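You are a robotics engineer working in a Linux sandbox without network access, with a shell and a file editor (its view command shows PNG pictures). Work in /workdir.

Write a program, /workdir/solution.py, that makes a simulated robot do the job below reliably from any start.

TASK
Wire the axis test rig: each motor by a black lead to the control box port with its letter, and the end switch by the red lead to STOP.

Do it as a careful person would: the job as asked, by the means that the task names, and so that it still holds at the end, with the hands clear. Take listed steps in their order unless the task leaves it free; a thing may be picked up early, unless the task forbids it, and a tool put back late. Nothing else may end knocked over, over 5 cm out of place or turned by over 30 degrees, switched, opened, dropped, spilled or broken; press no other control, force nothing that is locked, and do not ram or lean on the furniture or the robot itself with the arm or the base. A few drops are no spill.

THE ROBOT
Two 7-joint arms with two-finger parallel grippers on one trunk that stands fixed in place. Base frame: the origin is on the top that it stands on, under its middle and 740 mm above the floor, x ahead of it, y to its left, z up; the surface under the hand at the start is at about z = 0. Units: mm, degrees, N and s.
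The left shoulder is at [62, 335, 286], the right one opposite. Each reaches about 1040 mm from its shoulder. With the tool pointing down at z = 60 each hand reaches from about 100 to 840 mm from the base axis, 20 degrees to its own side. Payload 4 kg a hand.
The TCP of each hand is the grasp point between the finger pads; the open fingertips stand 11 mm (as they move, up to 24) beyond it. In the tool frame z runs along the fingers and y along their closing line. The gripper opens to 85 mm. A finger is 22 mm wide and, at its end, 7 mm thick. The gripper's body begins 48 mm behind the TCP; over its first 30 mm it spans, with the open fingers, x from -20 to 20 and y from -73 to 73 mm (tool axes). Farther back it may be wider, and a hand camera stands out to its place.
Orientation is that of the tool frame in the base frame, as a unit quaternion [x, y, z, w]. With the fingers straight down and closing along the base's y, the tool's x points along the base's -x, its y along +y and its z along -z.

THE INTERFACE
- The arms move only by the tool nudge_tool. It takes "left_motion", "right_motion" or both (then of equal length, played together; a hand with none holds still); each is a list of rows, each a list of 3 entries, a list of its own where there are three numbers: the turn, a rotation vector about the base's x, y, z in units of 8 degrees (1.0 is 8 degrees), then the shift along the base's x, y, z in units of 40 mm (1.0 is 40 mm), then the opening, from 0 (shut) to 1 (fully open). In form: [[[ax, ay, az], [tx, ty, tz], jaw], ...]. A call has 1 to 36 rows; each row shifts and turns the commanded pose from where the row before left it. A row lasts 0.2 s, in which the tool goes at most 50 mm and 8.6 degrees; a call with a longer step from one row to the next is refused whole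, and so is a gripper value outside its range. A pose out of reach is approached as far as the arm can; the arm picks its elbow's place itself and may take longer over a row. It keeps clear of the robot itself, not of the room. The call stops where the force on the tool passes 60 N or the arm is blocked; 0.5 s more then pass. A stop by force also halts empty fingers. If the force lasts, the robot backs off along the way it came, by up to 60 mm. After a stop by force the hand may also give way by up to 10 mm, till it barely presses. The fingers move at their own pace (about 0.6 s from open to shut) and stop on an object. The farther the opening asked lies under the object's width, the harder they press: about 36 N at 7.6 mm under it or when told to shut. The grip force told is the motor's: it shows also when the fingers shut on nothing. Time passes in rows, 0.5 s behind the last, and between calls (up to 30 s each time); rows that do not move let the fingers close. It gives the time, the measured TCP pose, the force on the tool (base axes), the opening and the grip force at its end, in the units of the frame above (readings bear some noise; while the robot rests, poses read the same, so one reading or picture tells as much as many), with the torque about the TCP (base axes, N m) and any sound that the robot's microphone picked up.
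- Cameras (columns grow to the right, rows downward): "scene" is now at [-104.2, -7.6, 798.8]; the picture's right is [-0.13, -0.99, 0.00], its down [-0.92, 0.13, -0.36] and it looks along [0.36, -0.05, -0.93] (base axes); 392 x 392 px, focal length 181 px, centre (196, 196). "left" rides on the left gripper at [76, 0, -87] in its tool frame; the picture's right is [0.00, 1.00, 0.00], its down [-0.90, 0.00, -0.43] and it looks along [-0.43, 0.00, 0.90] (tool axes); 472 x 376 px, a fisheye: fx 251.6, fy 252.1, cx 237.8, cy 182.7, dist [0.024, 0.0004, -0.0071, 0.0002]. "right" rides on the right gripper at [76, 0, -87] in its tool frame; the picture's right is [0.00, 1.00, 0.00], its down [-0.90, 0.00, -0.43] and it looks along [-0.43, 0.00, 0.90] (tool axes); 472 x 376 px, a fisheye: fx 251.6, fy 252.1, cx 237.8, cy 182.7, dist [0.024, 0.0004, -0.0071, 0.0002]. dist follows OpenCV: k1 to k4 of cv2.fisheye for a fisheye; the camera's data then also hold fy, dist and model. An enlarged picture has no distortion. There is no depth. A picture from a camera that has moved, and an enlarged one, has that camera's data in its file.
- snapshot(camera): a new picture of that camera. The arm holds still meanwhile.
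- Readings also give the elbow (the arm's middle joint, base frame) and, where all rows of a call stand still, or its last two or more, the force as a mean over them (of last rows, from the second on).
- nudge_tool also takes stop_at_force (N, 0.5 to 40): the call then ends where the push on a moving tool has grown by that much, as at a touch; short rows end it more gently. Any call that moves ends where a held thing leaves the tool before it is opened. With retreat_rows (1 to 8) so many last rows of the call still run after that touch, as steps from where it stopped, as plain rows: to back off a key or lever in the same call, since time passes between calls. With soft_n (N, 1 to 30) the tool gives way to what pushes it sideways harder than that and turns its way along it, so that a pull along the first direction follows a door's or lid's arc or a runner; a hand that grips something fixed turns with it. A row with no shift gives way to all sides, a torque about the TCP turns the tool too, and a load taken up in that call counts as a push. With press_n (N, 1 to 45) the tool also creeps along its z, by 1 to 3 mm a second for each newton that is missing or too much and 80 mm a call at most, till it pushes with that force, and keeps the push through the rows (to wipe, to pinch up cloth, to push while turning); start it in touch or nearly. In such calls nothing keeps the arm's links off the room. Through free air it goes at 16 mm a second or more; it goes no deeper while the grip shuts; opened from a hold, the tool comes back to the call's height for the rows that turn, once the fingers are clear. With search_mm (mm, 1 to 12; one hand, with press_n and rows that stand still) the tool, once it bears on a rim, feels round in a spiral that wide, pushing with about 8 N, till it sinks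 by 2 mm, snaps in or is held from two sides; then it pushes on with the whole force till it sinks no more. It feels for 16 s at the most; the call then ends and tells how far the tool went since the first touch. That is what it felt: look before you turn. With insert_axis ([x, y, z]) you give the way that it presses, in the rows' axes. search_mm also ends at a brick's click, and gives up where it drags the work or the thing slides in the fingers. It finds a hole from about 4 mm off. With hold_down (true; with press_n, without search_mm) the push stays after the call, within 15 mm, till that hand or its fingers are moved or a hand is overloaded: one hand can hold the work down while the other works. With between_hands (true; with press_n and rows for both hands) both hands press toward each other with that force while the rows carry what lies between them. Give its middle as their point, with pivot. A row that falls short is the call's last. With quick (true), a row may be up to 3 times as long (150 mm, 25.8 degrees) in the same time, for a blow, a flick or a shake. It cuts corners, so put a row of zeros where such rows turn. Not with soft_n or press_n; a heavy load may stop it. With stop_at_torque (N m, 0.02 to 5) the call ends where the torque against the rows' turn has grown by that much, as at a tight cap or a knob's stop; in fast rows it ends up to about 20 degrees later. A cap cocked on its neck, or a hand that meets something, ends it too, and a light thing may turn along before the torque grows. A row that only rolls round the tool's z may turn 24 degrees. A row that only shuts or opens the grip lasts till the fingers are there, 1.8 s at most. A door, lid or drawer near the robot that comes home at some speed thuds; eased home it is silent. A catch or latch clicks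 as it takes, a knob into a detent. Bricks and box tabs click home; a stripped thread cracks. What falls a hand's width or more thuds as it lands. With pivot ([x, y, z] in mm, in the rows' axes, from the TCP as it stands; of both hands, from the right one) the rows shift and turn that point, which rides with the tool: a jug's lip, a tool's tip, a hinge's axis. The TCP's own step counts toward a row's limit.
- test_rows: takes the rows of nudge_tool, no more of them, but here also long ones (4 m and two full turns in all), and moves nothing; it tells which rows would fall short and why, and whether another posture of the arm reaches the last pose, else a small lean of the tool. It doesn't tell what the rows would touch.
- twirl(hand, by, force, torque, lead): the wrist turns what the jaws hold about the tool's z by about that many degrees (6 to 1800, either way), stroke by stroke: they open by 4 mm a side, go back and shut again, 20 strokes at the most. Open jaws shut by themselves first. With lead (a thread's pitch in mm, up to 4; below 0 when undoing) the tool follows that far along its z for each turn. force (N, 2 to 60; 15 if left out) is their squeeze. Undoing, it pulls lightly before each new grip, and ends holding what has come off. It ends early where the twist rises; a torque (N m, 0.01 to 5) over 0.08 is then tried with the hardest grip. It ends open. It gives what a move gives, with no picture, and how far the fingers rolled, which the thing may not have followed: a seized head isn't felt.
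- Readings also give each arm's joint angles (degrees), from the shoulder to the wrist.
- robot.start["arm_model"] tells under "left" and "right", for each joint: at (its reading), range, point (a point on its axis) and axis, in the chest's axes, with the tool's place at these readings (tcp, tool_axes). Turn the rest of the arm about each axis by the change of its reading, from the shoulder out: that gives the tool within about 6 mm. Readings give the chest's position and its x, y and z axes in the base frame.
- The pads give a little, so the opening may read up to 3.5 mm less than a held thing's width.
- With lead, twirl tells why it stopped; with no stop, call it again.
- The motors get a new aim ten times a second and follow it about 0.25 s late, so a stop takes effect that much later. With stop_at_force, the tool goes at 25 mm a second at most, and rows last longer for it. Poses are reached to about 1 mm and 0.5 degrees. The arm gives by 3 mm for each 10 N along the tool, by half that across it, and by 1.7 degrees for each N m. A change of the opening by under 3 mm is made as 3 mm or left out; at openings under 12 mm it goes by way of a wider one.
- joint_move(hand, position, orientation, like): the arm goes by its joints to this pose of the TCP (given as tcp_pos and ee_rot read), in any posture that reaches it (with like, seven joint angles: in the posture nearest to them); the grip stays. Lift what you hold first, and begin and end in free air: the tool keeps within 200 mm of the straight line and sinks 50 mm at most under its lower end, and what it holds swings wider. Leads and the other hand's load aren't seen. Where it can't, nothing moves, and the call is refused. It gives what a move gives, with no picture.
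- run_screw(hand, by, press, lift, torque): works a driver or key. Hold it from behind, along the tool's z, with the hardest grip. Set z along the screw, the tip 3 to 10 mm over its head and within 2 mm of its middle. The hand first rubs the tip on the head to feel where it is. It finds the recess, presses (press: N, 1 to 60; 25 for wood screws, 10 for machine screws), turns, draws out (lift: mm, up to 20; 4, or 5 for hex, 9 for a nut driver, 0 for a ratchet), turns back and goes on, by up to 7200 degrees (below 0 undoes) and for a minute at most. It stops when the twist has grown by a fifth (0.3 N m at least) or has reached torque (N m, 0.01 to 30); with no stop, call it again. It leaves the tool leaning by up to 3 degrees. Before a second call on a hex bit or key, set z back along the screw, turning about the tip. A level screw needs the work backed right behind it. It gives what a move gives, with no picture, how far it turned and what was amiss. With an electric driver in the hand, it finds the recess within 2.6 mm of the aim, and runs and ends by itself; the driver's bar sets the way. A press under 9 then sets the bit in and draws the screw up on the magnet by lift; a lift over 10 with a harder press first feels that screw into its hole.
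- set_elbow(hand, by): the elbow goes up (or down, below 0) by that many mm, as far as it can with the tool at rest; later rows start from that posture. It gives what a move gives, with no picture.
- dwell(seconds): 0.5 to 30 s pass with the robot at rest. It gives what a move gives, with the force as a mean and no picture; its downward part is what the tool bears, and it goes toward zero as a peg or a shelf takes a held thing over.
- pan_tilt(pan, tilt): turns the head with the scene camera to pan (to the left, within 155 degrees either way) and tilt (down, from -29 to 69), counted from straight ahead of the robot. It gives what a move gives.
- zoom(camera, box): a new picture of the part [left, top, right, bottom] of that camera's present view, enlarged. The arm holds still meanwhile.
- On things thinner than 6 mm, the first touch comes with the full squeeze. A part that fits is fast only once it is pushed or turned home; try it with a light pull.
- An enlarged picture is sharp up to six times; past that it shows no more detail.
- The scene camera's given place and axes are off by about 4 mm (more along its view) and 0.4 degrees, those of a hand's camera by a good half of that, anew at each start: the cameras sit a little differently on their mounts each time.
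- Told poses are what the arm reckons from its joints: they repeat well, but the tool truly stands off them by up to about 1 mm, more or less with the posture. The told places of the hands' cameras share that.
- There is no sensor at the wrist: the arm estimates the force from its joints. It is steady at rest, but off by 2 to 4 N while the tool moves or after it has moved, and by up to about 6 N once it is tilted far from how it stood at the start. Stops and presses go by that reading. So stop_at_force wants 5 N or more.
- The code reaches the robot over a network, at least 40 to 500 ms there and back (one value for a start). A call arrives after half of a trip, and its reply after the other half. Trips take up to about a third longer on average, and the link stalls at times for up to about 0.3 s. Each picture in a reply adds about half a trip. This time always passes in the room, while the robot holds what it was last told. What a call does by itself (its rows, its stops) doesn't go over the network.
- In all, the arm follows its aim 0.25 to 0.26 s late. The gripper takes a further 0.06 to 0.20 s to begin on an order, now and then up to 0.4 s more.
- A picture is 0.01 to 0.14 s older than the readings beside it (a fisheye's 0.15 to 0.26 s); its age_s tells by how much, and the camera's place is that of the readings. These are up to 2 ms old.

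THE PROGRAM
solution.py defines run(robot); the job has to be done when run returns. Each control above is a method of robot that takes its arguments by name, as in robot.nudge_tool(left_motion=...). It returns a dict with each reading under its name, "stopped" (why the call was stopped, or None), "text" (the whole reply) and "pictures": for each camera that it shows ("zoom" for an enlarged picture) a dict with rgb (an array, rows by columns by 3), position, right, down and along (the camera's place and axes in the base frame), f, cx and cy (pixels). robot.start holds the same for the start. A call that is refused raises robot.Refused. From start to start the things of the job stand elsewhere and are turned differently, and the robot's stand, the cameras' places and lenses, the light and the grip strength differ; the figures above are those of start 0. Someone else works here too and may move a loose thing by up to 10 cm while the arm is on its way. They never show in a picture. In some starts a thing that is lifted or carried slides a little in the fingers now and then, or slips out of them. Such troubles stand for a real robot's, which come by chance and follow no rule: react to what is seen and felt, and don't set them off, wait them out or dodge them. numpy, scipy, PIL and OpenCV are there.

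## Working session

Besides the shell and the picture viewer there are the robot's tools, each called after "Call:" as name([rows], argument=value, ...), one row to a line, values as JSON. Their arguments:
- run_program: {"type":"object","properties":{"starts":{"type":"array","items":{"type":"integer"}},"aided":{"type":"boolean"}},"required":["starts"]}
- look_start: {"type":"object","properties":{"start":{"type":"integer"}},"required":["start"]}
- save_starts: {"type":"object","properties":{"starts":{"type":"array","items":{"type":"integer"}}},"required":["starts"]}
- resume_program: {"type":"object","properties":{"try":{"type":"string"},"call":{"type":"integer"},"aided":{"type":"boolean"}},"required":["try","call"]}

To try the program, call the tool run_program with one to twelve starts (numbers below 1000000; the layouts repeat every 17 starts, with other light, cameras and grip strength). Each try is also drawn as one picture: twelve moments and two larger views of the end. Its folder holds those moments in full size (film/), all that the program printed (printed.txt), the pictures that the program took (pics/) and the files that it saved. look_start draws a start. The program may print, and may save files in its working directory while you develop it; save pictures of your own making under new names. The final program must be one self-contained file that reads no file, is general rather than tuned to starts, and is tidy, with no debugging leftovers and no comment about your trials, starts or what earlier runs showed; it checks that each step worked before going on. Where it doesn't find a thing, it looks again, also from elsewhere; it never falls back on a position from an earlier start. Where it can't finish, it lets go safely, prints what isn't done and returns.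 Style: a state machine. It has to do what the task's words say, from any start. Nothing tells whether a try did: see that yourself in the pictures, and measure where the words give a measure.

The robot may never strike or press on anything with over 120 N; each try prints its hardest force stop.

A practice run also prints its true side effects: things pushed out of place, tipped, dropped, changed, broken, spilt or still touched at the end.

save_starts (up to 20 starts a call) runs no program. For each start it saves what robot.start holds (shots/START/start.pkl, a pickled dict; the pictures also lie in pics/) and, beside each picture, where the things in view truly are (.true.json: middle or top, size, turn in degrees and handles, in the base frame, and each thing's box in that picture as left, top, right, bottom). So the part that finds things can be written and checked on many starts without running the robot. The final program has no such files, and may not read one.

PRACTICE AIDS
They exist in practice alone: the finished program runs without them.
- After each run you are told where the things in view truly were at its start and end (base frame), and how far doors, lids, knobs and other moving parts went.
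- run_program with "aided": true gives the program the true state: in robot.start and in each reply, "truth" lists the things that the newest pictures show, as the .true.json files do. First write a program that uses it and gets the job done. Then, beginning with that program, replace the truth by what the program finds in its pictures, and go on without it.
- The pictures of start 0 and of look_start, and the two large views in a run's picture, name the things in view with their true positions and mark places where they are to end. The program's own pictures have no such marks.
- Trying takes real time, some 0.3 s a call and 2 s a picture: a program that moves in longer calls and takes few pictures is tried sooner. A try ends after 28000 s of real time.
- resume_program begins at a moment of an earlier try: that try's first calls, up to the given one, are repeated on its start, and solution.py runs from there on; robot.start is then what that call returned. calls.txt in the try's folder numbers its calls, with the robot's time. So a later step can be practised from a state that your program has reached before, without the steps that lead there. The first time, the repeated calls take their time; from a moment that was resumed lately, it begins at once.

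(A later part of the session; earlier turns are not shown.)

```bash
cd /workdir; cat src/40_camera.py src/45_topview.py src/50_rig.py
```

```text
# ---------------------------------------------------------------- pictures

CAMERA_IN_TOOL = pose((76, 0, -87), (-0.43, 0, 0.903), (0, 1, 0))


class Picture:
    """An undistorted picture with its camera's pose as told (x right, y down, z along)."""

    def __init__(self, camera, data, fixes):
        self.camera, self.fixes = camera, fixes
        self.rgb = data["rgb"].astype(np.float32)
        self.told = pose(data["position"], data["along"], data["right"])
        self.f, self.middle = data["f"], np.array([data["cx"], data["cy"]]) - 0.5
        self.fingers = []

    @property
    def pose(self):
        return self.told @ self.fixes[self.camera]

    @property
    def eye(self):
        return self.pose[:3, 3]

    def project(self, points, T=None):
        T = self.pose if T is None else T
        local = (np.asarray(points, float) - T[:3, 3]) @ T[:3, :3]
        return self.f * local[..., :2] / np.maximum(local[..., 2:], 1) + self.middle

    def ray(self, pixel):
        return unit(self.pose[:3, :3] @ np.r_[(np.asarray(pixel) - self.middle) / self.f, 1])

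    def sees(self, points, margin=2):
        """Which points are within the frame and not behind a finger."""
        uv = self.project(points)
        seen = ((uv >= margin) & (uv < np.array(self.rgb.shape[1::-1]) - 1 - margin)).all(-1)
        for T, half in self.fingers:
            seen &= ~hidden_by(T, half, self.eye, points)
        return seen

    def sample(self, points, image=None):
        """The picture's values at a grid of points."""
        uv = self.project(points).astype(np.float32)
        return cv2.remap(self.rgb if image is None else image, uv, None, cv2.INTER_LINEAR,
                         borderMode=cv2.BORDER_REPLICATE)


def hidden_by(T, half, eye, points):
    """Which points lie behind a box, seen from the eye."""
    origin = (eye - T[:3, 3]) @ T[:3, :3]
    ray = (np.asarray(points) - eye) @ T[:3, :3]
    ray = np.where(np.abs(ray) < 1e-9, 1e-9, ray)
    a, b = (-half - origin) / ray, (half - origin) / ray
    enter, leave = np.minimum(a, b).max(-1), np.maximum(a, b).min(-1)
    return (enter < leave) & (enter < 1) & (leave > 0)


def finger_reach(width):
    """How far the fingertips stand beyond the TCP at this opening."""
    return 23.6 - 12.6 * (max(width, 0) / OPENING) ** 2.6


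def finger_boxes(tool, width):
    """Boxes round the fingers and the links behind them."""
    tip = finger_reach(width)
    return [(tool @ step((0, side * (width / 2 + y), tip - z)), np.array(half))
            for side in (-1, 1)
            for y, z, half in ((3.5, 19, (11, 3.5, 19)), (9, 24, (8, 6, 17)), (14, 62, (20, 17, 24)))]


def grid(T, half_x, half_y, pitch):
    """Points on the x-y plane of pose T: columns along x, rows along y."""
    x, y = np.meshgrid(np.arange(-half_x, half_x + pitch / 2, pitch), np.arange(-half_y, half_y + pitch / 2, pitch))
    return apply(T, np.stack([x, y, 0 * x], -1))


class Eyes:
    """Takes enlarged pictures, and holds what has been learnt about the cameras' mounts."""

    def __init__(self, robot, mover):
        self.robot, self.mover = robot, mover
        self.lenses = dict(robot.start["pictures"])
        self.fixes = {camera: np.eye(4) for camera in self.lenses}

    def pixels(self, camera, points):
        """Where points are in a camera's plain picture."""
        lens = self.lenses[camera]
        if camera == "scene":
            T = pose(lens["position"], lens["along"], lens["right"])
        else:
            T = self.mover.tool(camera) @ CAMERA_IN_TOOL
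        local = apply(inv(T @ self.fixes[camera]), points)
        off = np.maximum(norm(local[:, :2], axis=1), 1e-6)
        angle = np.arctan2(off, local[:, 2])
        if lens.get("model") == "fisheye":
            radius = angle * np.polyval([*lens["dist"][::-1], 1], angle ** 2)
        else:
            radius = np.tan(np.minimum(angle, 1.4))
        return lens["f"] * (radius / off)[:, None] * local[:, :2] + [lens["cx"], lens["cy"]]

    def take(self, camera, middle, radius):
        """An enlarged picture of what is within that radius of a point."""
        self.mover.rest()
        size = np.array(self.lenses[camera]["rgb"].shape[1::-1])
        uv = self.pixels(camera, np.array([middle + radius * heading(a) for a in range(0, 360, 30)]))
        half = np.clip(np.ptp(uv, axis=0).max() / 2, size.max() / 12, size.min() / 2)
        centre = np.clip((uv.min(0) + uv.max(0)) / 2, half, size - half)
        box = np.clip(np.r_[centre - half, centre + half], 0, np.r_[size, size])
        reply = self.robot.zoom(camera=camera, box=box.tolist())
        picture = Picture(camera, reply["pictures"]["zoom"], self.fixes)
        for hand in HANDS:
            picture.fingers += finger_boxes(self.mover.tool(hand), self.mover.width(hand))
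        return picture


def view_pose(target, distance, yaw, lean, aside=0):
    """A tool pose whose camera has the target in clear view.

    With lean 0 the fingers point down; with more, they swing away under the camera."""
    T = pose((0, 0, 0), -UP, heading(yaw)) @ step(turn=(aside, 0, 0)) @ step(turn=(0, lean, 0))
    return moved(T, target - apply(T, CAMERA_IN_TOOL[:3, 3] + distance * unit((-0.25, 0, 1))))


# ---------------------------------------------------------------- views from above

def ramp(value, low, high):
    return np.clip((value - low) / (high - low), 0, 1)


def disc(diameter):
    return cv2.getStructuringElement(cv2.MORPH_ELLIPSE, (int(diameter) | 1,) * 2)


def redness(rgb):
    """High for red, also under glare; low for orange, wood and grey."""
    r, g, b = np.moveaxis(rgb, -1, 0)
    return (r - g - 1.5 * np.maximum(g - b, 0)) / (r + 20)


class TopView:
    """Pictures laid onto a level plane, and how much each cell looks white, red and black."""

    def __init__(self, pictures, middle, half, pitch):
        self.points = grid(step(middle), *half, pitch)
        self.pitch = pitch
        self.rgb = np.zeros(self.points.shape, np.float32)
        nearest = np.full(self.points.shape[:2], np.inf)
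        for picture in pictures:
            off = np.abs(picture.project(self.points) / picture.rgb.shape[1::-1] - 0.5).max(-1)
            better = (off < nearest) & (off < 0.495)
            better[better] = picture.sees(self.points[better])
            self.rgb[better], nearest[better] = picture.sample(self.points)[better], off[better]
        self.seen = np.isfinite(nearest)
        self.rgb[~self.seen] = np.median(self.rgb[self.seen], axis=0) if self.seen.any() else 0
        smooth = cv2.GaussianBlur(self.rgb, (0, 0), 0.7 / pitch)
        r, _, b = smooth.transpose(2, 0, 1) + 8
        ground = cv2.medianBlur(smooth[..., 2].astype(np.uint8), min(int(70 / pitch) | 1, 255)) + 8.0
        self.marks = {
            "white": ramp(b / ground, 1.2, 1.5) * ramp(b / r, 0.52, 0.64),
            "red": ramp(redness(smooth), 0.17, 0.35),
            "black": ramp(1 - r / cv2.morphologyEx(r, cv2.MORPH_CLOSE, disc(12 / pitch)), 0.15, 0.4)}

    def at(self, image, points):
        """The values of an image of this view under the points."""
        cells = (np.asarray(points)[..., :2] - self.points[0, 0, :2]) / self.pitch
        return ndimage.map_coordinates(image, [cells[..., 1], cells[..., 0]], order=1)


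def peaks(image, apart, least):
    """Rows and columns of an image's local maxima, the highest first."""
    rows, columns = np.nonzero((image >= cv2.dilate(image, disc(2 * apart))) & (image > least))
    found = []
    for k in np.argsort(-image[rows, columns]):
        if all(np.hypot(rows[k] - r, columns[k] - c) > apart for r, c in found):
            found.append((rows[k], columns[k]))
    return found

# ---------------------------------------------------------------- the rig
# In the rig's frame x runs along the row of ports and y points from the motors to the control box.

RIG_HALF = np.array([150.0, 95.0, 34.0])
PORTS = np.array([[x, 67.0, 56.0] for x in (-90, -30, 30, 90)])
PART_ROW = {"white": np.array([0, -19.0, 68.0]), "red": np.array([0, -29.0, 50.0])}
PORT_LETTER, PART_LETTER = (39.0, 56.0), (-83.5, 12.0)  # y and z of the letters
SLOT = {"white": (6.6, 13.6), "red": (6.6, 10.6)}
FINE = 1 / 3  # mm in a cell of a close view


@dataclass(eq=False)
class Socket:
    colour: str
    spot: np.ndarray
    filled: bool = False


def find_box(view):
    """The rig's pose and the place of the red port in its row, from a view at the ports' height."""
    size = (int(18 / view.pitch),) * 2
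    white, red = (cv2.blur(view.marks[colour], size) for colour in ("white", "red"))
    turns = np.array([step(turn=(0, 0, yaw)) for yaw in np.arange(0, 360, 1.0)])
    gaps = (PORTS[1:] + PORTS[:-1]) / 2
    motors = np.linspace([-125, -30, 0], [125, -30, 0], 20)
    best = 0.25, None, None
    for cell in peaks(red, 20 / view.pitch, 0.3)[:40]:
        for k in range(len(PORTS)):
            ports, between, row = (view.at(white, view.points[cell] + apply(turns, spots - PORTS[k]))
                                   for spots in (np.delete(PORTS, k, 0), gaps, motors))
            score = ports.min(1) + 0.3 * ports.mean(1) - between.max(1) + row.mean(1) - 0.3
            if score.max() > best[0]:
                T = turns[score.argmax()]
                best = score.max(), moved(T, (view.points[cell] - apply(T, PORTS[k])) * [1, 1, 0]), k
    return best[1:]


def slot_scores(picture, T, colour, reach):
    """How well a slot shows at each cell round pose T, and those cells' places."""
    x, y = np.meshgrid(np.arange(-8, 8.1, FINE), np.arange(-10, 10.1, FINE))
    outside = np.maximum(np.abs(x) - SLOT[colour][0] / 2, np.abs(y) - SLOT[colour][1] / 2)
    patch = picture.sample(grid(T, reach[0] + 8, reach[1] + 10, FINE))
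    warmth = patch[..., 0] - 0.8 * patch[..., 2]
    scores = cv2.matchTemplate(warmth, ramp(outside, -0.8, 0.8).astype(np.float32), cv2.TM_CCOEFF_NORMED)
    points = grid(T, *reach, FINE)
    return scores * picture.sees(points, margin=10), points


def find_slot(picture, T, colour, reach):
    """The pixel of the middle of the slot that lies near pose T, if it shows clearly."""
    scores, points = slot_scores(picture, T, colour, (reach, reach))
    top = scores > scores.max() - 0.04
    if scores.max() < 0.85 or top.sum() != top[1:-1, 1:-1].sum():
        return None
    return picture.project(np.average(points[top], axis=0, weights=scores[top] - scores.max() + 0.04))


def miss(picture, socket, pixel, rig_pose):
    """By how many mm a slot that was seen at a pixel is off its place."""
    point = apply(rig_pose, socket.spot)
    return (picture.project(point) - pixel) * norm(point - picture.eye) / picture.f


def letter_shape(picture, T, bright):
    """The letter at pose T, cut out and brought to one size."""
    points = grid(T, 11, 11, FINE)
    if not picture.sees(points[::6, ::6]).all():
        return None
    grey = picture.sample(points).mean(-1)
    low, high = np.percentile(grey[15:-15, 15:-15], (4, 96))
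    ink = ramp(grey, low, high) if bright else 1 - ramp(grey, low, high)
    labels, count = ndimage.label(ink > 0.62)
    rim = np.r_[labels[0], labels[-1], labels[:, 0], labels[:, -1]]
    sizes = np.where(np.isin(np.arange(count + 1), np.r_[0, rim]), 0, np.bincount(labels.ravel()))
    cut = ndimage.find_objects(labels)[sizes.argmax() - 1] if sizes.max() * FINE ** 2 > 20 else None
    if cut is None or min(ink[cut].shape) * FINE < 7:
        return None
    shape = cv2.GaussianBlur(cv2.resize(ink[cut], (24, 24)), (0, 0), 1)
    return unit((shape - shape.mean()).ravel())


class Rig:
    """Where the rig and its sockets are."""

    def __init__(self, T, red_port):
        self.pose = T
        self.ports = [Socket("red" if k == red_port else "white", spot.copy()) for k, spot in enumerate(PORTS)]
        self.parts = []

    @property
    def body(self):
        return self.pose @ step((0, 0, RIG_HALF[2])), RIG_HALF

    def at(self, socket):
        return self.pose @ step(socket.spot)

    def sightings(self, pictures, reach):
        found = [(picture, socket, find_slot(picture, self.at(socket), socket.colour, reach))
                 for picture in pictures for socket in self.ports + self.parts if not socket.filled]
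        return [sighting for sighting in found if sighting[2] is not None]

    def find_parts(self, pictures):
        """Finds the sockets of the three motors and the switch along their rows."""
        self.parts = []
        for colour, count in (("white", 3), ("red", 1)):
            row = self.pose @ step(PART_ROW[colour])
            scores = np.sort([slot_scores(picture, row, colour, (140, 6))[0] for picture in pictures], axis=0)
            spots = grid(step(PART_ROW[colour]), 140, 6, FINE)
            cells = peaks(scores[len(pictures) // 2:].mean(0), 30 / FINE, 0.7)[:count]
            self.parts += [Socket(colour, spots[cell]) for cell in cells]
        return len(self.parts) == len(self.ports)

    def calibrate(self, pictures, fixes, reach):
        """Fits the rig's pose, its sockets and the cameras' mounts to the slots in many pictures."""
        seen = self.sightings(pictures, reach)
        if len(seen) < 8:
            return False
        start, spots = self.pose, np.reshape([socket.spot for socket in self.parts], (-1, 3))
        # For each camera: the error of its mount, and that of the arm which carries it.
        errors = [[4, 4, 6] + [0.4] * 3 + [0.01] * 6 if camera == "scene" else
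                  [2.5] * 3 + [0.25] * 3 + [0.8] * 3 + [0.15] * 3 for camera in fixes]
        spread = np.r_[30, 30, 3, 10, np.ravel(errors), [3] * spots.size]

        def misses(scaled):
            rig, cameras, shifts = np.split(scaled * spread, [4, 4 + np.size(errors)])
            self.pose = start @ step(rig[:3], (0, 0, rig[3]))
            for socket, spot in zip(self.parts, spots + shifts.reshape(-1, 3)):
                socket.spot = spot
            poses = {}
            for camera, (mount, arm) in zip(fixes, cameras.reshape(-1, 2, 2, 3)):
                fixes[camera], poses[camera] = step(*mount), self.pose @ step(*arm)
            return np.r_[np.ravel([miss(*sighting, poses[sighting[0].camera]) for sighting in seen]) / 0.4, scaled]

        off = misses(optimize.least_squares(misses, np.zeros(len(spread)), loss="soft_l1", ftol=1e-4).x)
        return np.median(np.abs(off)) < 2

    def track(self, pictures):
        pass

    def pairs(self, pictures):
        """Each port with the socket that its letter or colour names, the shortest span first."""
        def shapes(socket, place, bright):
            T = self.pose @ step((socket.spot[0], *place))
            found = (letter_shape(picture, T, bright) for picture in pictures)
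            return [shape for shape in found if shape is not None]

        ports, motors = ([s for s in row if s.colour == "white"] for row in (self.ports, self.parts))
        letters = [shapes(s, PORT_LETTER, True) for s in ports], [shapes(s, PART_LETTER, False) for s in motors]
        if not all(letters[0] + letters[1]):
            return []
        alike = np.array([[np.median(np.inner(a, b)) for b in letters[1]] for a in letters[0]])
        order = alike.argmax(1)
        if len(set(order)) < len(motors) or alike.max(1).min() < 0.7:
            return []
        found = [(port, motors[k]) for port, k in zip(ports, order)]
        found.append(tuple(s for s in self.ports + self.parts if s.colour == "red"))
        return sorted(found, key=lambda pair: norm(pair[0].spot - pair[1].spot))
```

```bash
cd /workdir; cat src/55_plug.py src/60_plan.py src/65_table.py
```

```text
# ---------------------------------------------------------------- plugs
# A plug's frame lies in the front face of its body; z points to the tip and y along the wide side.

BODY, TONGUE, BOOT = 20.0, 8.0, 9.0  # lengths
THICK = 11.0
WIDE = {"white": 16.0, "red": 13.0}
CORD_COLOUR = {"white": "black", "red": "red"}


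@dataclass(eq=False)
class Plug:
    colour: str
    pose: np.ndarray
    score: float = 0.0

    @property
    def middle(self):
        return apply(self.pose, (0, 0, -BODY / 2))


def find_plugs(view, colour):
    """The plugs in a view of the table, the surest first: patches of their shape with a boot and a cord."""
    cells = int(24 / view.pitch)
    x, y = np.meshgrid(*[np.arange(-cells, cells + 1) * view.pitch] * 2)
    solid = cv2.morphologyEx(view.marks[colour], cv2.MORPH_OPEN, disc(6.5 / view.pitch))
    best, yaws = np.zeros((2,) + view.seen.shape, np.float32)
    for yaw in range(0, 360, 10):
        c, s, _ = heading(yaw)
        along, across = x * c + y * s - BODY / 2, np.abs(y * c - x * s)
        inside = (along > 1 - BODY) & (along < TONGUE - 2) & (across < np.where(along < 0, 5.5, 3))
        around = (along > -BODY - 7) & (along < TONGUE + 6) & (across < 15) & (
            (across > 11) | (along > TONGUE + 3) | (along < -BODY - 3))
        boot = (along > -BODY - BOOT) & (along < -BODY - 3) & (across < 2.5)
        score = cv2.filter2D((solid + view.marks[colour]) / 2, -1, inside / inside.sum() - around / around.sum())
        score *= 0.4 + 0.6 * cv2.filter2D(view.marks["black"], -1, boot / boot.sum())
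        yaws[score > best] = yaw
        best = np.maximum(best, score)
    cord = cv2.dilate(view.marks[CORD_COLOUR[colour]], disc(3 / view.pitch))
    fan = np.array([[0, np.sin(a), -np.cos(a)] for a in np.radians(np.arange(-60, 61, 10))])
    trails = fan[:, None] * np.arange(3, 25, 2)[:, None] - [0, 0, BODY + BOOT]
    found = []
    for cell in peaks(best, 13 / view.pitch, 0.35):
        T = pose(view.points[cell], heading(yaws[cell]), UP) @ step((0, 0, BODY / 2))
        found.append(Plug(colour, T, best[cell] * (0.5 + 0.5 * view.at(cord, apply(T, trails)).mean(1).max())))
    return sorted(found, key=lambda plug: -plug.score)


def plug_boxes(colour):
    """Body, tongue and boot: middle, half size and the radius of their edges."""
    wide = WIDE[colour]
    return [(np.array(middle), np.array(half), radius) for middle, half, radius in (
        ((0, 0, -BODY / 2), (THICK / 2, wide / 2, BODY / 2), 1.2),
        ((0, 0, TONGUE / 2), (2.5, wide / 2 - 2, TONGUE / 2), 0.8),
        ((0, 0, -BODY - BOOT / 2), (3.5, 3.5, BOOT / 2), 0))]


def outline(picture, T, colour):
    """Points on the outline that a plug at pose T has in a picture, and their outward normals."""
    boxes = plug_boxes(colour)
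    eye = apply(inv(T), picture.eye)
    points, normals = [], []
    for middle, half, radius in boxes[:2]:
        for axis, corner in itertools.product(range(3), itertools.product((-1, 1), repeat=2)):
            along, out = np.eye(3)[axis], np.insert(corner, axis, 0)
            edge = middle + out * (half - radius)
            normal = unit(np.cross(along, edge - eye))
            normal *= np.sign(normal @ out)
            if (normal * out).min() < -1e-9:
                continue
            row = edge + radius * normal + np.linspace(-1, 1, int(1.5 * half[axis]))[:, None] * along * (half - 1.4)
            beyond = eye + 2 * (row + 0.8 * normal - eye)
            row = row[~np.any([hidden_by(step(m), h - r / 2, eye, beyond) for m, h, r in boxes], axis=0)]
            points.append(row)
            normals.append(np.tile(normal, (len(row), 1)))
    points, normals = apply(T, np.concatenate(points)), np.concatenate(normals) @ T[:3, :3].T
    free = picture.sees(points + 1.5 * normals) & picture.sees(points - 1.5 * normals)
    return points[free], normals[free]


def plug_chance(picture, points, normals):
    """For each pixel, how much more its colour is found within an outline than round it."""
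    bins = np.minimum(np.sqrt(picture.rgb / 255) * 40, 39).astype(np.uint8)
    counts = []
    for offsets in (-np.arange(0.6, 4, 0.4), np.arange(1, 8, 0.5)):
        spots = points[:, None] + offsets[:, None] * normals[:, None]
        colours = picture.sample(spots, bins)[picture.sees(spots)]
        count = np.histogramdd(colours, bins=40, range=[(0, 40)] * 3)[0]
        counts.append(ndimage.gaussian_filter(count, 0.8) / max(len(colours), 1) + 1e-7)
    chance = counts[0] / (counts[0] + counts[1] + 2e-6)
    return chance[bins[..., 0], bins[..., 1], bins[..., 2]].astype(np.float32)


def edge_gaps(picture, chance, points, normals, reach):
    """How far out from each outline point the plug's colour ends, and whether it ends clearly."""
    offsets = np.linspace(-reach, reach, 41)
    spots = points[:, None] + offsets[:, None] * normals[:, None]
    total = np.cumsum((picture.sample(spots, chance) - 0.5) * picture.sees(spots), axis=1)
    return offsets[total.argmax(1)] + reach / 40, np.minimum(total.max(1), total.max(1) - total[:, -1]) > 1.5


def fit_plug(pictures, colour, guess, spread, reach=4.0):
    """Fits a plug's outline to pictures; the spread tells how far off the guess may be (mm and degrees).

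    The pose holds for the first picture: each other one may be a little out of place, and any may show
    the outline a little swollen. The score is the share of the outline found in the worst picture."""
    count = len(pictures)
    stiff = np.r_[spread, 0.01, 0.01, 0.01, 0.2, [0.6, 0.6, 0.6, 0.2] * (count - 1)] ** -2.0
    state = np.zeros(6 + 4 * count)
    for k, reach in enumerate(np.geomspace(reach, 1.5, 9)):
        T = guess @ step(state[:3], state[3:6])
        slips = state[6:].reshape(count, 4)
        outlines = [outline(picture, moved(T, slip[:3]), colour) for picture, slip in zip(pictures, slips)]
        if min(len(points) for points, _ in outlines) < 6:
            return Plug(colour, guess)
        if k % 3 == 0:
            chances = [plug_chance(picture, *line) for picture, line in zip(pictures, outlines)]
        rows, gaps, shares = [], [], []
        for j, (points, normals) in enumerate(outlines):
            gap, clear = edge_gaps(pictures[j], chances[j], points, normals, reach)
            gap -= slips[j, 3]
            row = np.zeros((len(gap), len(state)))
            row[:, :6] = np.c_[normals @ guess[:3, :3],
                               np.radians(np.cross(points - T[:3, 3], normals)) @ guess[:3, :3]]
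            row[:, 6 + 4 * j:10 + 4 * j] = np.c_[normals, np.ones(len(gap))]
            rows.append(row[clear])
            gaps.append(gap[clear])
            shares.append(np.mean(clear & (np.abs(gap) < 0.6)))
        rows, gaps = np.concatenate(rows), np.concatenate(gaps)
        change = np.zeros(len(state))
        for _ in range(4):
            weighted = rows.T / (1 + ((rows @ change - gaps) / (reach / 4)) ** 2)
            change = np.linalg.solve(weighted @ rows + np.diag(stiff), weighted @ gaps - stiff * state)
        state += change
    return Plug(colour, guess @ step(state[:3], state[3:6]), min(shares))


def set_down(plug, eye):
    """Moves a plug that nearly touches the table along the line of sight until it does."""
    lowest = min(apply(plug.pose, middle)[2] - np.abs(plug.pose[2, :3]) @ (half - radius) - radius
                 for middle, half, radius in plug_boxes(plug.colour)[:2])
    sight = plug.middle - eye
    return Plug(plug.colour, moved(plug.pose, -sight / sight[2] * lowest * (lowest < 6)), plug.score)


def spot_plug(picture, plug):
    """The plug as one close picture shows it, or None if it isn't about where it was."""
    view = TopView([picture], plug.middle, (50, 50), 0.8)
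    near = [other for other in find_plugs(view, plug.colour) if norm(other.middle - plug.middle) < 20]
    return near[0] if near else None


def measure_plug(pictures, spotted):
    """The full pose of a lying plug from pictures of it and what each alone shows."""
    rays = [(picture.eye, unit(plug.middle - picture.eye)) for picture, plug in zip(pictures, spotted)]
    across = [np.eye(3) - np.outer(ray, ray) for _, ray in rays]
    middle = np.linalg.solve(sum(across) + 0.01 * np.eye(3),
                             sum(A @ eye for A, (eye, _) in zip(across, rays)) + 0.01 * spotted[0].middle)
    level = pose(middle, sum(plug.pose[:3, 2] for plug in spotted), UP)
    best = Plug(spotted[0].colour, level)
    for pitch, roll in itertools.product((0, 30, -30), (0, 90, 45, -45)):
        guess = level @ step(turn=(0, pitch, 0)) @ step((0, 0, BODY / 2), (0, 0, roll))
        fit = fit_plug(pictures, best.colour, guess, (5, 5, 5, 20, 20, 20))
        best = max(best, fit, key=lambda plug: plug.score)
        if best.score > 0.85:
            break
    return set_down(best, pictures[0].eye)

# ---------------------------------------------------------------- planning
# A lying plug is picked up by its front, from above, by the giver. The taker then grips its rear
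# from behind, so that it can push the plug straight down. A plug's grip frame is its own frame,
# rolled so that y lies along the fingers' closing line.

FINGERTIP = 23.5  # beyond the TCP, at the openings used for plugs
TAKEN = step((0, 0, -32))  # the taker's tool in the grip frame
BACKED = step((0, 0, -60))  # from there to where the taker begins
HOVER = 30.0  # a plug's front face over its socket, before it goes in
HIGH = 410.0  # a lead that is held by one plug at this height hangs clear of everything
TOUCH = 300.0  # and at this height its other plug is about to touch the table
TETHER = 240.0  # how far a plug may be carried from the seated one at its cord's other end


@dataclass
class Grip:
    """A plug in a hand."""
    hand: str
    colour: str
    frame: np.ndarray  # the grip frame in the tool frame
    roll: float  # 0 if the fingers press on the narrow sides, 90 if on the wide ones
    resting: np.ndarray  # a tool pose in which the plug would rest on the table

    @property
    def plug(self):
        return self.frame @ step(turn=(0, 0, self.roll))

    @property
    def width(self):
        return THICK if self.roll else WIDE[self.colour]


@dataclass
class Pick:
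    """A way to pick a plug up."""
    worth: float
    hand: str
    plug: Plug
    grasp: np.ndarray
    posture: np.ndarray  # over the grasp
    by_front: bool


def lying_grip(hand, plug, tool):
    """The grip that a hand at that pose would have on a lying plug."""
    level = pose(plug.pose[:3, 3], plug.pose[:3, 2], -tool[:3, 2])
    return Grip(hand, plug.colour, inv(tool) @ level, 90 * (abs(plug.pose[:3, 1] @ level[:3, 0]) > 0.707), tool)


def grasps(plug, by_front, floor=1.3):
    """Tool poses for picking a plug up, and how good each is.

    Only a grasp by the front leaves room for the other hand; the others serve to lay the plug elsewhere."""
    level = pose(plug.pose[:3, 3], plug.pose[:3, 2], UP)
    contact, ahead = (-3, 8) if by_front else (-BODY / 2, 0)
    shapes = (itertools.product((0,), (0, -9, 9), (0, -8, 8)) if by_front else
              itertools.product((0, 180), (0, -15, 15, -30, 30), (0, -14, 14)))
    tips = [[x, y, FINGERTIP] for x in (-10, 10) for y in (-18, 18)]
    poses, worth = [], []
    for flip, pitch, roll in shapes:
        T = (level @ pose((0, 0, contact), (-1, 0, 0), (0, 0, 1)) @ step(turn=(roll, pitch, 0))
             @ step(turn=(0, 0, flip)) @ step((ahead, 0, -19.5)))
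        short = max(0, floor - apply(T, tips)[:, 2].min())
        poses.append(T @ step((0, 0, -short)))
        worth.append(-abs(pitch) / 30 - abs(roll) / 15 - short / 20)
    return np.array(poses), np.array(worth)


def pick_path(grasp, anchor):
    """Down to a grasp and up again: high with a free lead, a little with one that is plugged in."""
    over = grasp @ step((0, 0, -70))
    return [over, grasp, over, moved(over, UP * (HIGH - over[2, 3] if anchor is None else 10))]


def meeting_poses(giver, anchor):
    """Grip frames at which a plug can change hands: it points aslant down, toward the giver's side."""
    if anchor is None:
        spots = [(x, y, HIGH) for x in (280, 400, 520) for y in (-160, 0, 160)]
    else:
        spots = [anchor * [1, 1, 0] + away * heading(a) + height * UP
                 for away, height in ((70, 240), (140, 210)) for a in range(0, 360, 45)]
    return np.array([pose(spot, heading(SIDE[giver] * yaw) - UP * np.tan(np.radians(dip)), UP)
                     for spot in spots for yaw in range(0, 181, 30) for dip in (35, 55)])


def sketch(corners, counts, long_way=False):
    """A path through poses in a fixed number of steps."""
    return np.concatenate([corners[0][None]] + [
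        blend(A, B, count, long_way and norm(turn_between(A, B)) > 60)
        for A, B, count in zip(corners, corners[1:], counts)])


def cord_worth(paths, frame, anchor):
    """Below 0 where the cord would wind round a finger, and far below where it would be pulled."""
    if anchor is None:
        return np.zeros(len(paths))
    toward = anchor - apply(paths @ frame, [[0, 0, -BODY - BOOT]])[..., 0, :]
    span = norm(toward, axis=-1)
    local = (toward[..., None, :] @ paths[..., :3, :3])[..., 0, :]
    winding = np.abs(np.degrees(np.arctan2(local[..., 1], 25 - local[..., 0])))
    taut = span.max(1) > np.maximum(TETHER, span[:, 0] + 5)
    return -np.maximum(winding.max(1) - 60, 0) / 100 - 9 * taut


def carry_corners(start, hover, anchor, drop):
    """The taker's way to a socket. With a free lead it first lays the hanging plug down at the drop."""
    if anchor is None:
        over = moved(hover, drop + 25 * hover[:3, 0] + TOUCH * UP - hover[:3, 3])
        return [start, moved(over, UP * (HIGH - TOUCH)), over, hover]
    rise = np.sqrt(max(0, (TETHER - 25) ** 2 - norm((hover[:3, 3] - anchor)[:2]) ** 2)) + anchor[2]
    return [start, moved(hover, UP * np.clip(rise - hover[2, 3], 25, 110)), hover]


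def hover_poses(socket, plug):
    """The two tool poses that hold a plug, given in the tool frame, over a socket."""
    return np.array([socket @ pose(HOVER * UP, -UP, (way, 0, 0)) @ inv(plug) for way in (1, -1)])


class Planner:
    """Chooses grasps and handovers for a plug that is to go into a socket."""

    def __init__(self, mover, socket, anchor, drops):
        self.mover, self.socket, self.anchor, self.drops = mover, socket, anchor, drops
        self.known = {}

    def branches(self, hand, T):
        """The really different postures in which an arm can stand at a pose."""
        arm = self.mover.arms[hand]
        seeds = np.concatenate([self.mover.joints(hand), arm.seeds(T[None])[0]])
        q, miss = arm.solve(seeds, np.tile(T, (len(seeds), 1, 1)), 25)
        ease = self.mover.ease(hand, q, miss, self.mover.balls(OTHER[hand]))
        kept = []
        for k in np.argsort(oddness(q) - ease):
            if ease[k] > 0 and all(np.abs(q[k] - other).max() > 1 for other in kept):
                kept.append(q[k])
        return kept[:3]

    def best_of(self, hand, trials, count):
        """Traces sets of paths, one to each meeting pose. Gives for each pose the best worth and trial,
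        and the posture at the path's end."""
        best, which, last = np.full(count, -99.0), np.zeros(count, int), np.zeros((count, 7))
        for k, (q, paths, bonus) in enumerate(trials):
            end, ease = self.mover.trace(hand, np.tile(q, (count, 1)), paths)
            worth = ease + bonus - oddness(end)
            better = (ease > 0) & (worth > best)
            best[better], which[better], last[better] = worth[better], k, end[better]
        return best, which, last

    def carries(self, hand, start, plug):
        """The ways from a pose to the socket that a hand may take: their corners and worth, the best first."""
        hovers = hover_poses(self.socket, plug)
        options = [(carry_corners(start, hover, self.anchor, drop), long_way, bonus - 0.3 * long_way)
                   for hover in hovers for bonus, drop in self.drops for long_way in (False, True)]
        ways = np.array([sketch(corners, (12, 2, 3), long_way) for corners, long_way, _ in options])
        paths = np.concatenate([ways, moved(ways[:, -1:], -HOVER * UP)], 1)
        _, ease = self.mover.trace(hand, np.repeat(self.mover.joints(hand), len(paths), 0), paths)
        worth = ease + [bonus for _, _, bonus in options] + cord_worth(ways, plug, self.anchor)
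        return [route(*options[k][:2]) for k in np.argsort(-worth) if ease[k] > 0 and worth[k] > -5]

    def takings(self, taker, roll):
        """For each meeting pose: how well the taker gets from there to the socket, and its posture there."""
        if (taker, roll) not in self.known:
            starts = meeting_poses(OTHER[taker], self.anchor) @ TAKEN
            hovers = hover_poses(self.socket, inv(TAKEN) @ step(turn=(0, 0, roll)))
            seats = moved(hovers, -HOVER * UP)
            postures = [self.branches(taker, seat) for seat in seats]
            for bonus, drop in self.drops:
                trials = []
                for hover, seat, branches in zip(hovers, seats, postures):
                    ways = np.array([sketch(carry_corners(T, hover, self.anchor, drop), (9, 2, 3)) for T in starts])
                    paths = np.concatenate([np.tile(seat, (len(ways), 1, 1, 1)), ways[:, ::-1],
                                            (starts @ BACKED)[:, None]], 1)
                    trials += [(q, paths, bonus + cord_worth(ways, inv(TAKEN), self.anchor)) for q in branches]
                worth, _, q = self.best_of(taker, trials, len(starts))
                self.known[taker, roll] = worth, q
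                if np.mean(worth > -5) > 0.1:
                    break
        return self.known[taker, roll]

    def meetings(self, grip, postures, lead_in):
        """The handovers open to a giver that begins in one of these postures and first follows a path.

        Each is a worth, the giver's first posture, its way on from the path, and the taker's posture."""
        giver, taker = grip.hand, OTHER[grip.hand]
        goals = meeting_poses(giver, self.anchor) @ inv(grip.frame)
        taking, taker_q = self.takings(taker, grip.roll)
        goals, taker_q, taking = (values[taking > -5] for values in (goals, taker_q, taking))
        if not len(goals):
            return []
        trials = []
        for long_way in (False, True):
            ways = np.array([sketch([lead_in[-1], T], (12,), long_way) for T in goals])
            paths = np.concatenate([np.tile(lead_in, (len(ways), 1, 1, 1)), ways], 1)
            trials += [(q, paths, cord_worth(ways, grip.frame, self.anchor) - 0.3 * long_way) for q in postures]
        giving, which, q = self.best_of(giver, trials, len(goals))
        apart = norm(self.mover.arms[giver].balls(q)[:, :, None] - self.mover.arms[taker].balls(taker_q)[:, None],
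                     axis=-1) - RADII - RADII[:, None]
        over_things = np.max([box_distance(T, half + [0, 0, 500], goals[:, :3, 3]) < 20
                              for T, half in self.mover.things], axis=0)
        worth = np.where(apart.min((1, 2)) > 25, giving + taking - 0.4 * over_things, -99)
        return [(worth[k], trials[which[k]][0], route([lead_in[-1], goals[k]], which[k] >= len(postures)), taker_q[k])
                for k in np.argsort(-worth)[:12] if worth[k] > -5]

    def pick(self, hand, plug, by_front, floor):
        """The best way for a hand to pick a plug up, or None."""
        poses, bonus = grasps(plug, by_front, floor)
        paths = np.array([sketch(pick_path(T, self.anchor), (1, 1, 4)) for T in poses])
        begin, _, worth = self.mover.postures(hand, paths)
        for k in np.argsort(-worth - bonus + 99 * (worth <= 0))[:min(2, np.sum(worth > 0))]:
            if not by_front:
                return Pick(worth[k] + bonus[k], hand, plug, poses[k], begin[k], by_front)
            found = self.meetings(lying_grip(hand, plug, poses[k]), self.branches(hand, paths[k, 0]), paths[k])
            if found:
                return Pick(found[0][0] + bonus[k], hand, plug, poses[k], found[0][1], by_front)
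        return None

# ---------------------------------------------------------------- the table

TABLE_MIDDLE, TABLE_HALF = np.array([240.0, 0, 0]), (410, 620)
TILES = [np.array([x, y, 0.0]) for x in (30, 430) for y in (-400, 0, 400)]


class Table:
    """What lies on the table round the rig, and where there is room."""

    def __init__(self, pictures, rig, mover):
        self.view = view = TopView(pictures, TABLE_MIDDLE + 8 * UP, TABLE_HALF, 1.5)
        self.rig, self.mover = rig, mover
        ground = np.log(cv2.medianBlur(view.rgb.astype(np.uint8), 45) + 8.0)
        off_rig = box_distance(*rig.body, view.points)
        mat = np.median(ground[(off_rig > 25) & (off_rig < 70) & view.seen], axis=0)
        small = np.abs(np.log(cv2.GaussianBlur(view.rgb, (0, 0), 1) + 8) - ground).max(-1) > 0.3
        foreign = (np.abs(ground - mat).max(-1) > 0.38) | ~view.seen
        self.litter = cv2.GaussianBlur(np.float32(small), (0, 0), 20 / view.pitch)
        self.margin = ndimage.distance_transform_edt(np.pad(~foreign, 1))[1:-1, 1:-1] * view.pitch

    def plugs(self, colour):
        return [plug for plug in find_plugs(self.view, colour)
                if plug.score > 0.5 and box_distance(*self.rig.body, plug.middle) > 3]

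    def crowding(self, plug):
        """From 0 to 1: how much cord lies where the fingers would come down on a plug."""
        points = apply(plug.pose, np.array([[0, y, z] for y in (-21, -17, -13, 13, 17, 21) for z in range(-20, 21, 3)]))
        cords = np.maximum(self.view.marks["black"], self.view.marks["red"])
        return min(1, 6 * self.view.at(cords, points).mean())

    def room(self, points):
        """Up to 0 for free spots that hands can work at; the lower, the more crowded or cramped."""
        fixed = [box_distance(T, half, points + 30 * UP) - 90 for T, half in self.mover.post]
        fixed += [norm((points - arm.column[0])[..., :2], axis=-1) - 130 for arm in self.mover.arms.values()]
        gap = np.minimum.reduce(fixed + [box_distance(*self.rig.body, points) - 25,
                                         self.view.at(self.margin, points)])
        return -np.maximum(50 - gap, 0) / 25 - 5 * self.view.at(self.litter, points)

    def drops(self, port):
        """Spots for the far plug of a lead that goes into a port, with their worth, the best first."""
        options = list(itertools.product(range(-100, 101, 20), (160, 200)))
        ways = np.array([step(turn=(0, 0, a))[:3, :3] @ port[:3, 1] for a, _ in options])
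        spots = port[:3, 3] * [1, 1, 0] + ways * [[far] for _, far in options]
        worth = self.room(spots) + 0.5 * self.room(spots + 25 * ways) + 0.3 * self.room(spots - 40 * ways)
        worth -= [abs(a) / 250 + (200 - far) / 200 for a, far in options]
        picks = np.array([[grasps(Plug("white", pose(spot + 6 * UP, way, UP)), True)[0][0]]
                          for spot, way in zip(spots, ways)])
        eases = np.array([self.mover.postures(hand, picks)[2] for hand in HANDS])
        worth += (eases.max(0) - 3) + 0.1 * (eases.min(0) > 0)
        return [(worth[k] - worth.max(), spots[k]) for k in np.argsort(-worth)[:5]]

    def lay_corners(self, grip, start, anchor):
        """Ways to lay a held plug down with its lead behind it, and their worth."""
        resting = moved(grip.resting, -(grip.resting @ grip.frame)[:3, 3] * [1, 1, 0] + 1.5 * UP)
        ahead = unit(((resting @ grip.frame)[:3, 2] + 0.3 * resting[:3, 0]) * [1, 1, 0])
        turns = np.array([step(turn=(0, 0, a)) for a in range(0, 360, 30)])
        spots = grid(step((370, 0, 0)), 240, 320, 40).reshape(-1, 3)
        spots, turns = np.repeat(spots, len(turns), 0), np.tile(turns, (len(spots), 1, 1))
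        ways = turns[:, :3, :3] @ ahead
        worth = self.room(spots) + self.room(spots + 60 * ways) / 2 - norm(spots - [400, 0, 0], axis=1) / 500
        if anchor is None:
            worth += sum(self.room(spots - back * ways) for back in (60, 120, 180)) / 3 + np.abs(ways[:, 1]) / 5
        else:
            away = (spots - anchor) * [1, 1, 0]
            worth += np.sum(unit(away) * ways, axis=1) - 99 * (norm(away, axis=1) > TETHER - 25)
        found = []
        for k in np.argsort(-worth)[:80]:
            down = moved(turns[k] @ resting, spots[k])
            over = moved(down, TOUCH * UP - 170 * ways[k] if anchor is None else 130 * UP)
            above = moved(over, UP * max(0, start[2, 3] - over[2, 3]) * (anchor is None))
            found.append((worth[k], [start, above, over, moved(down, 25 * UP), down]))
        return found
```

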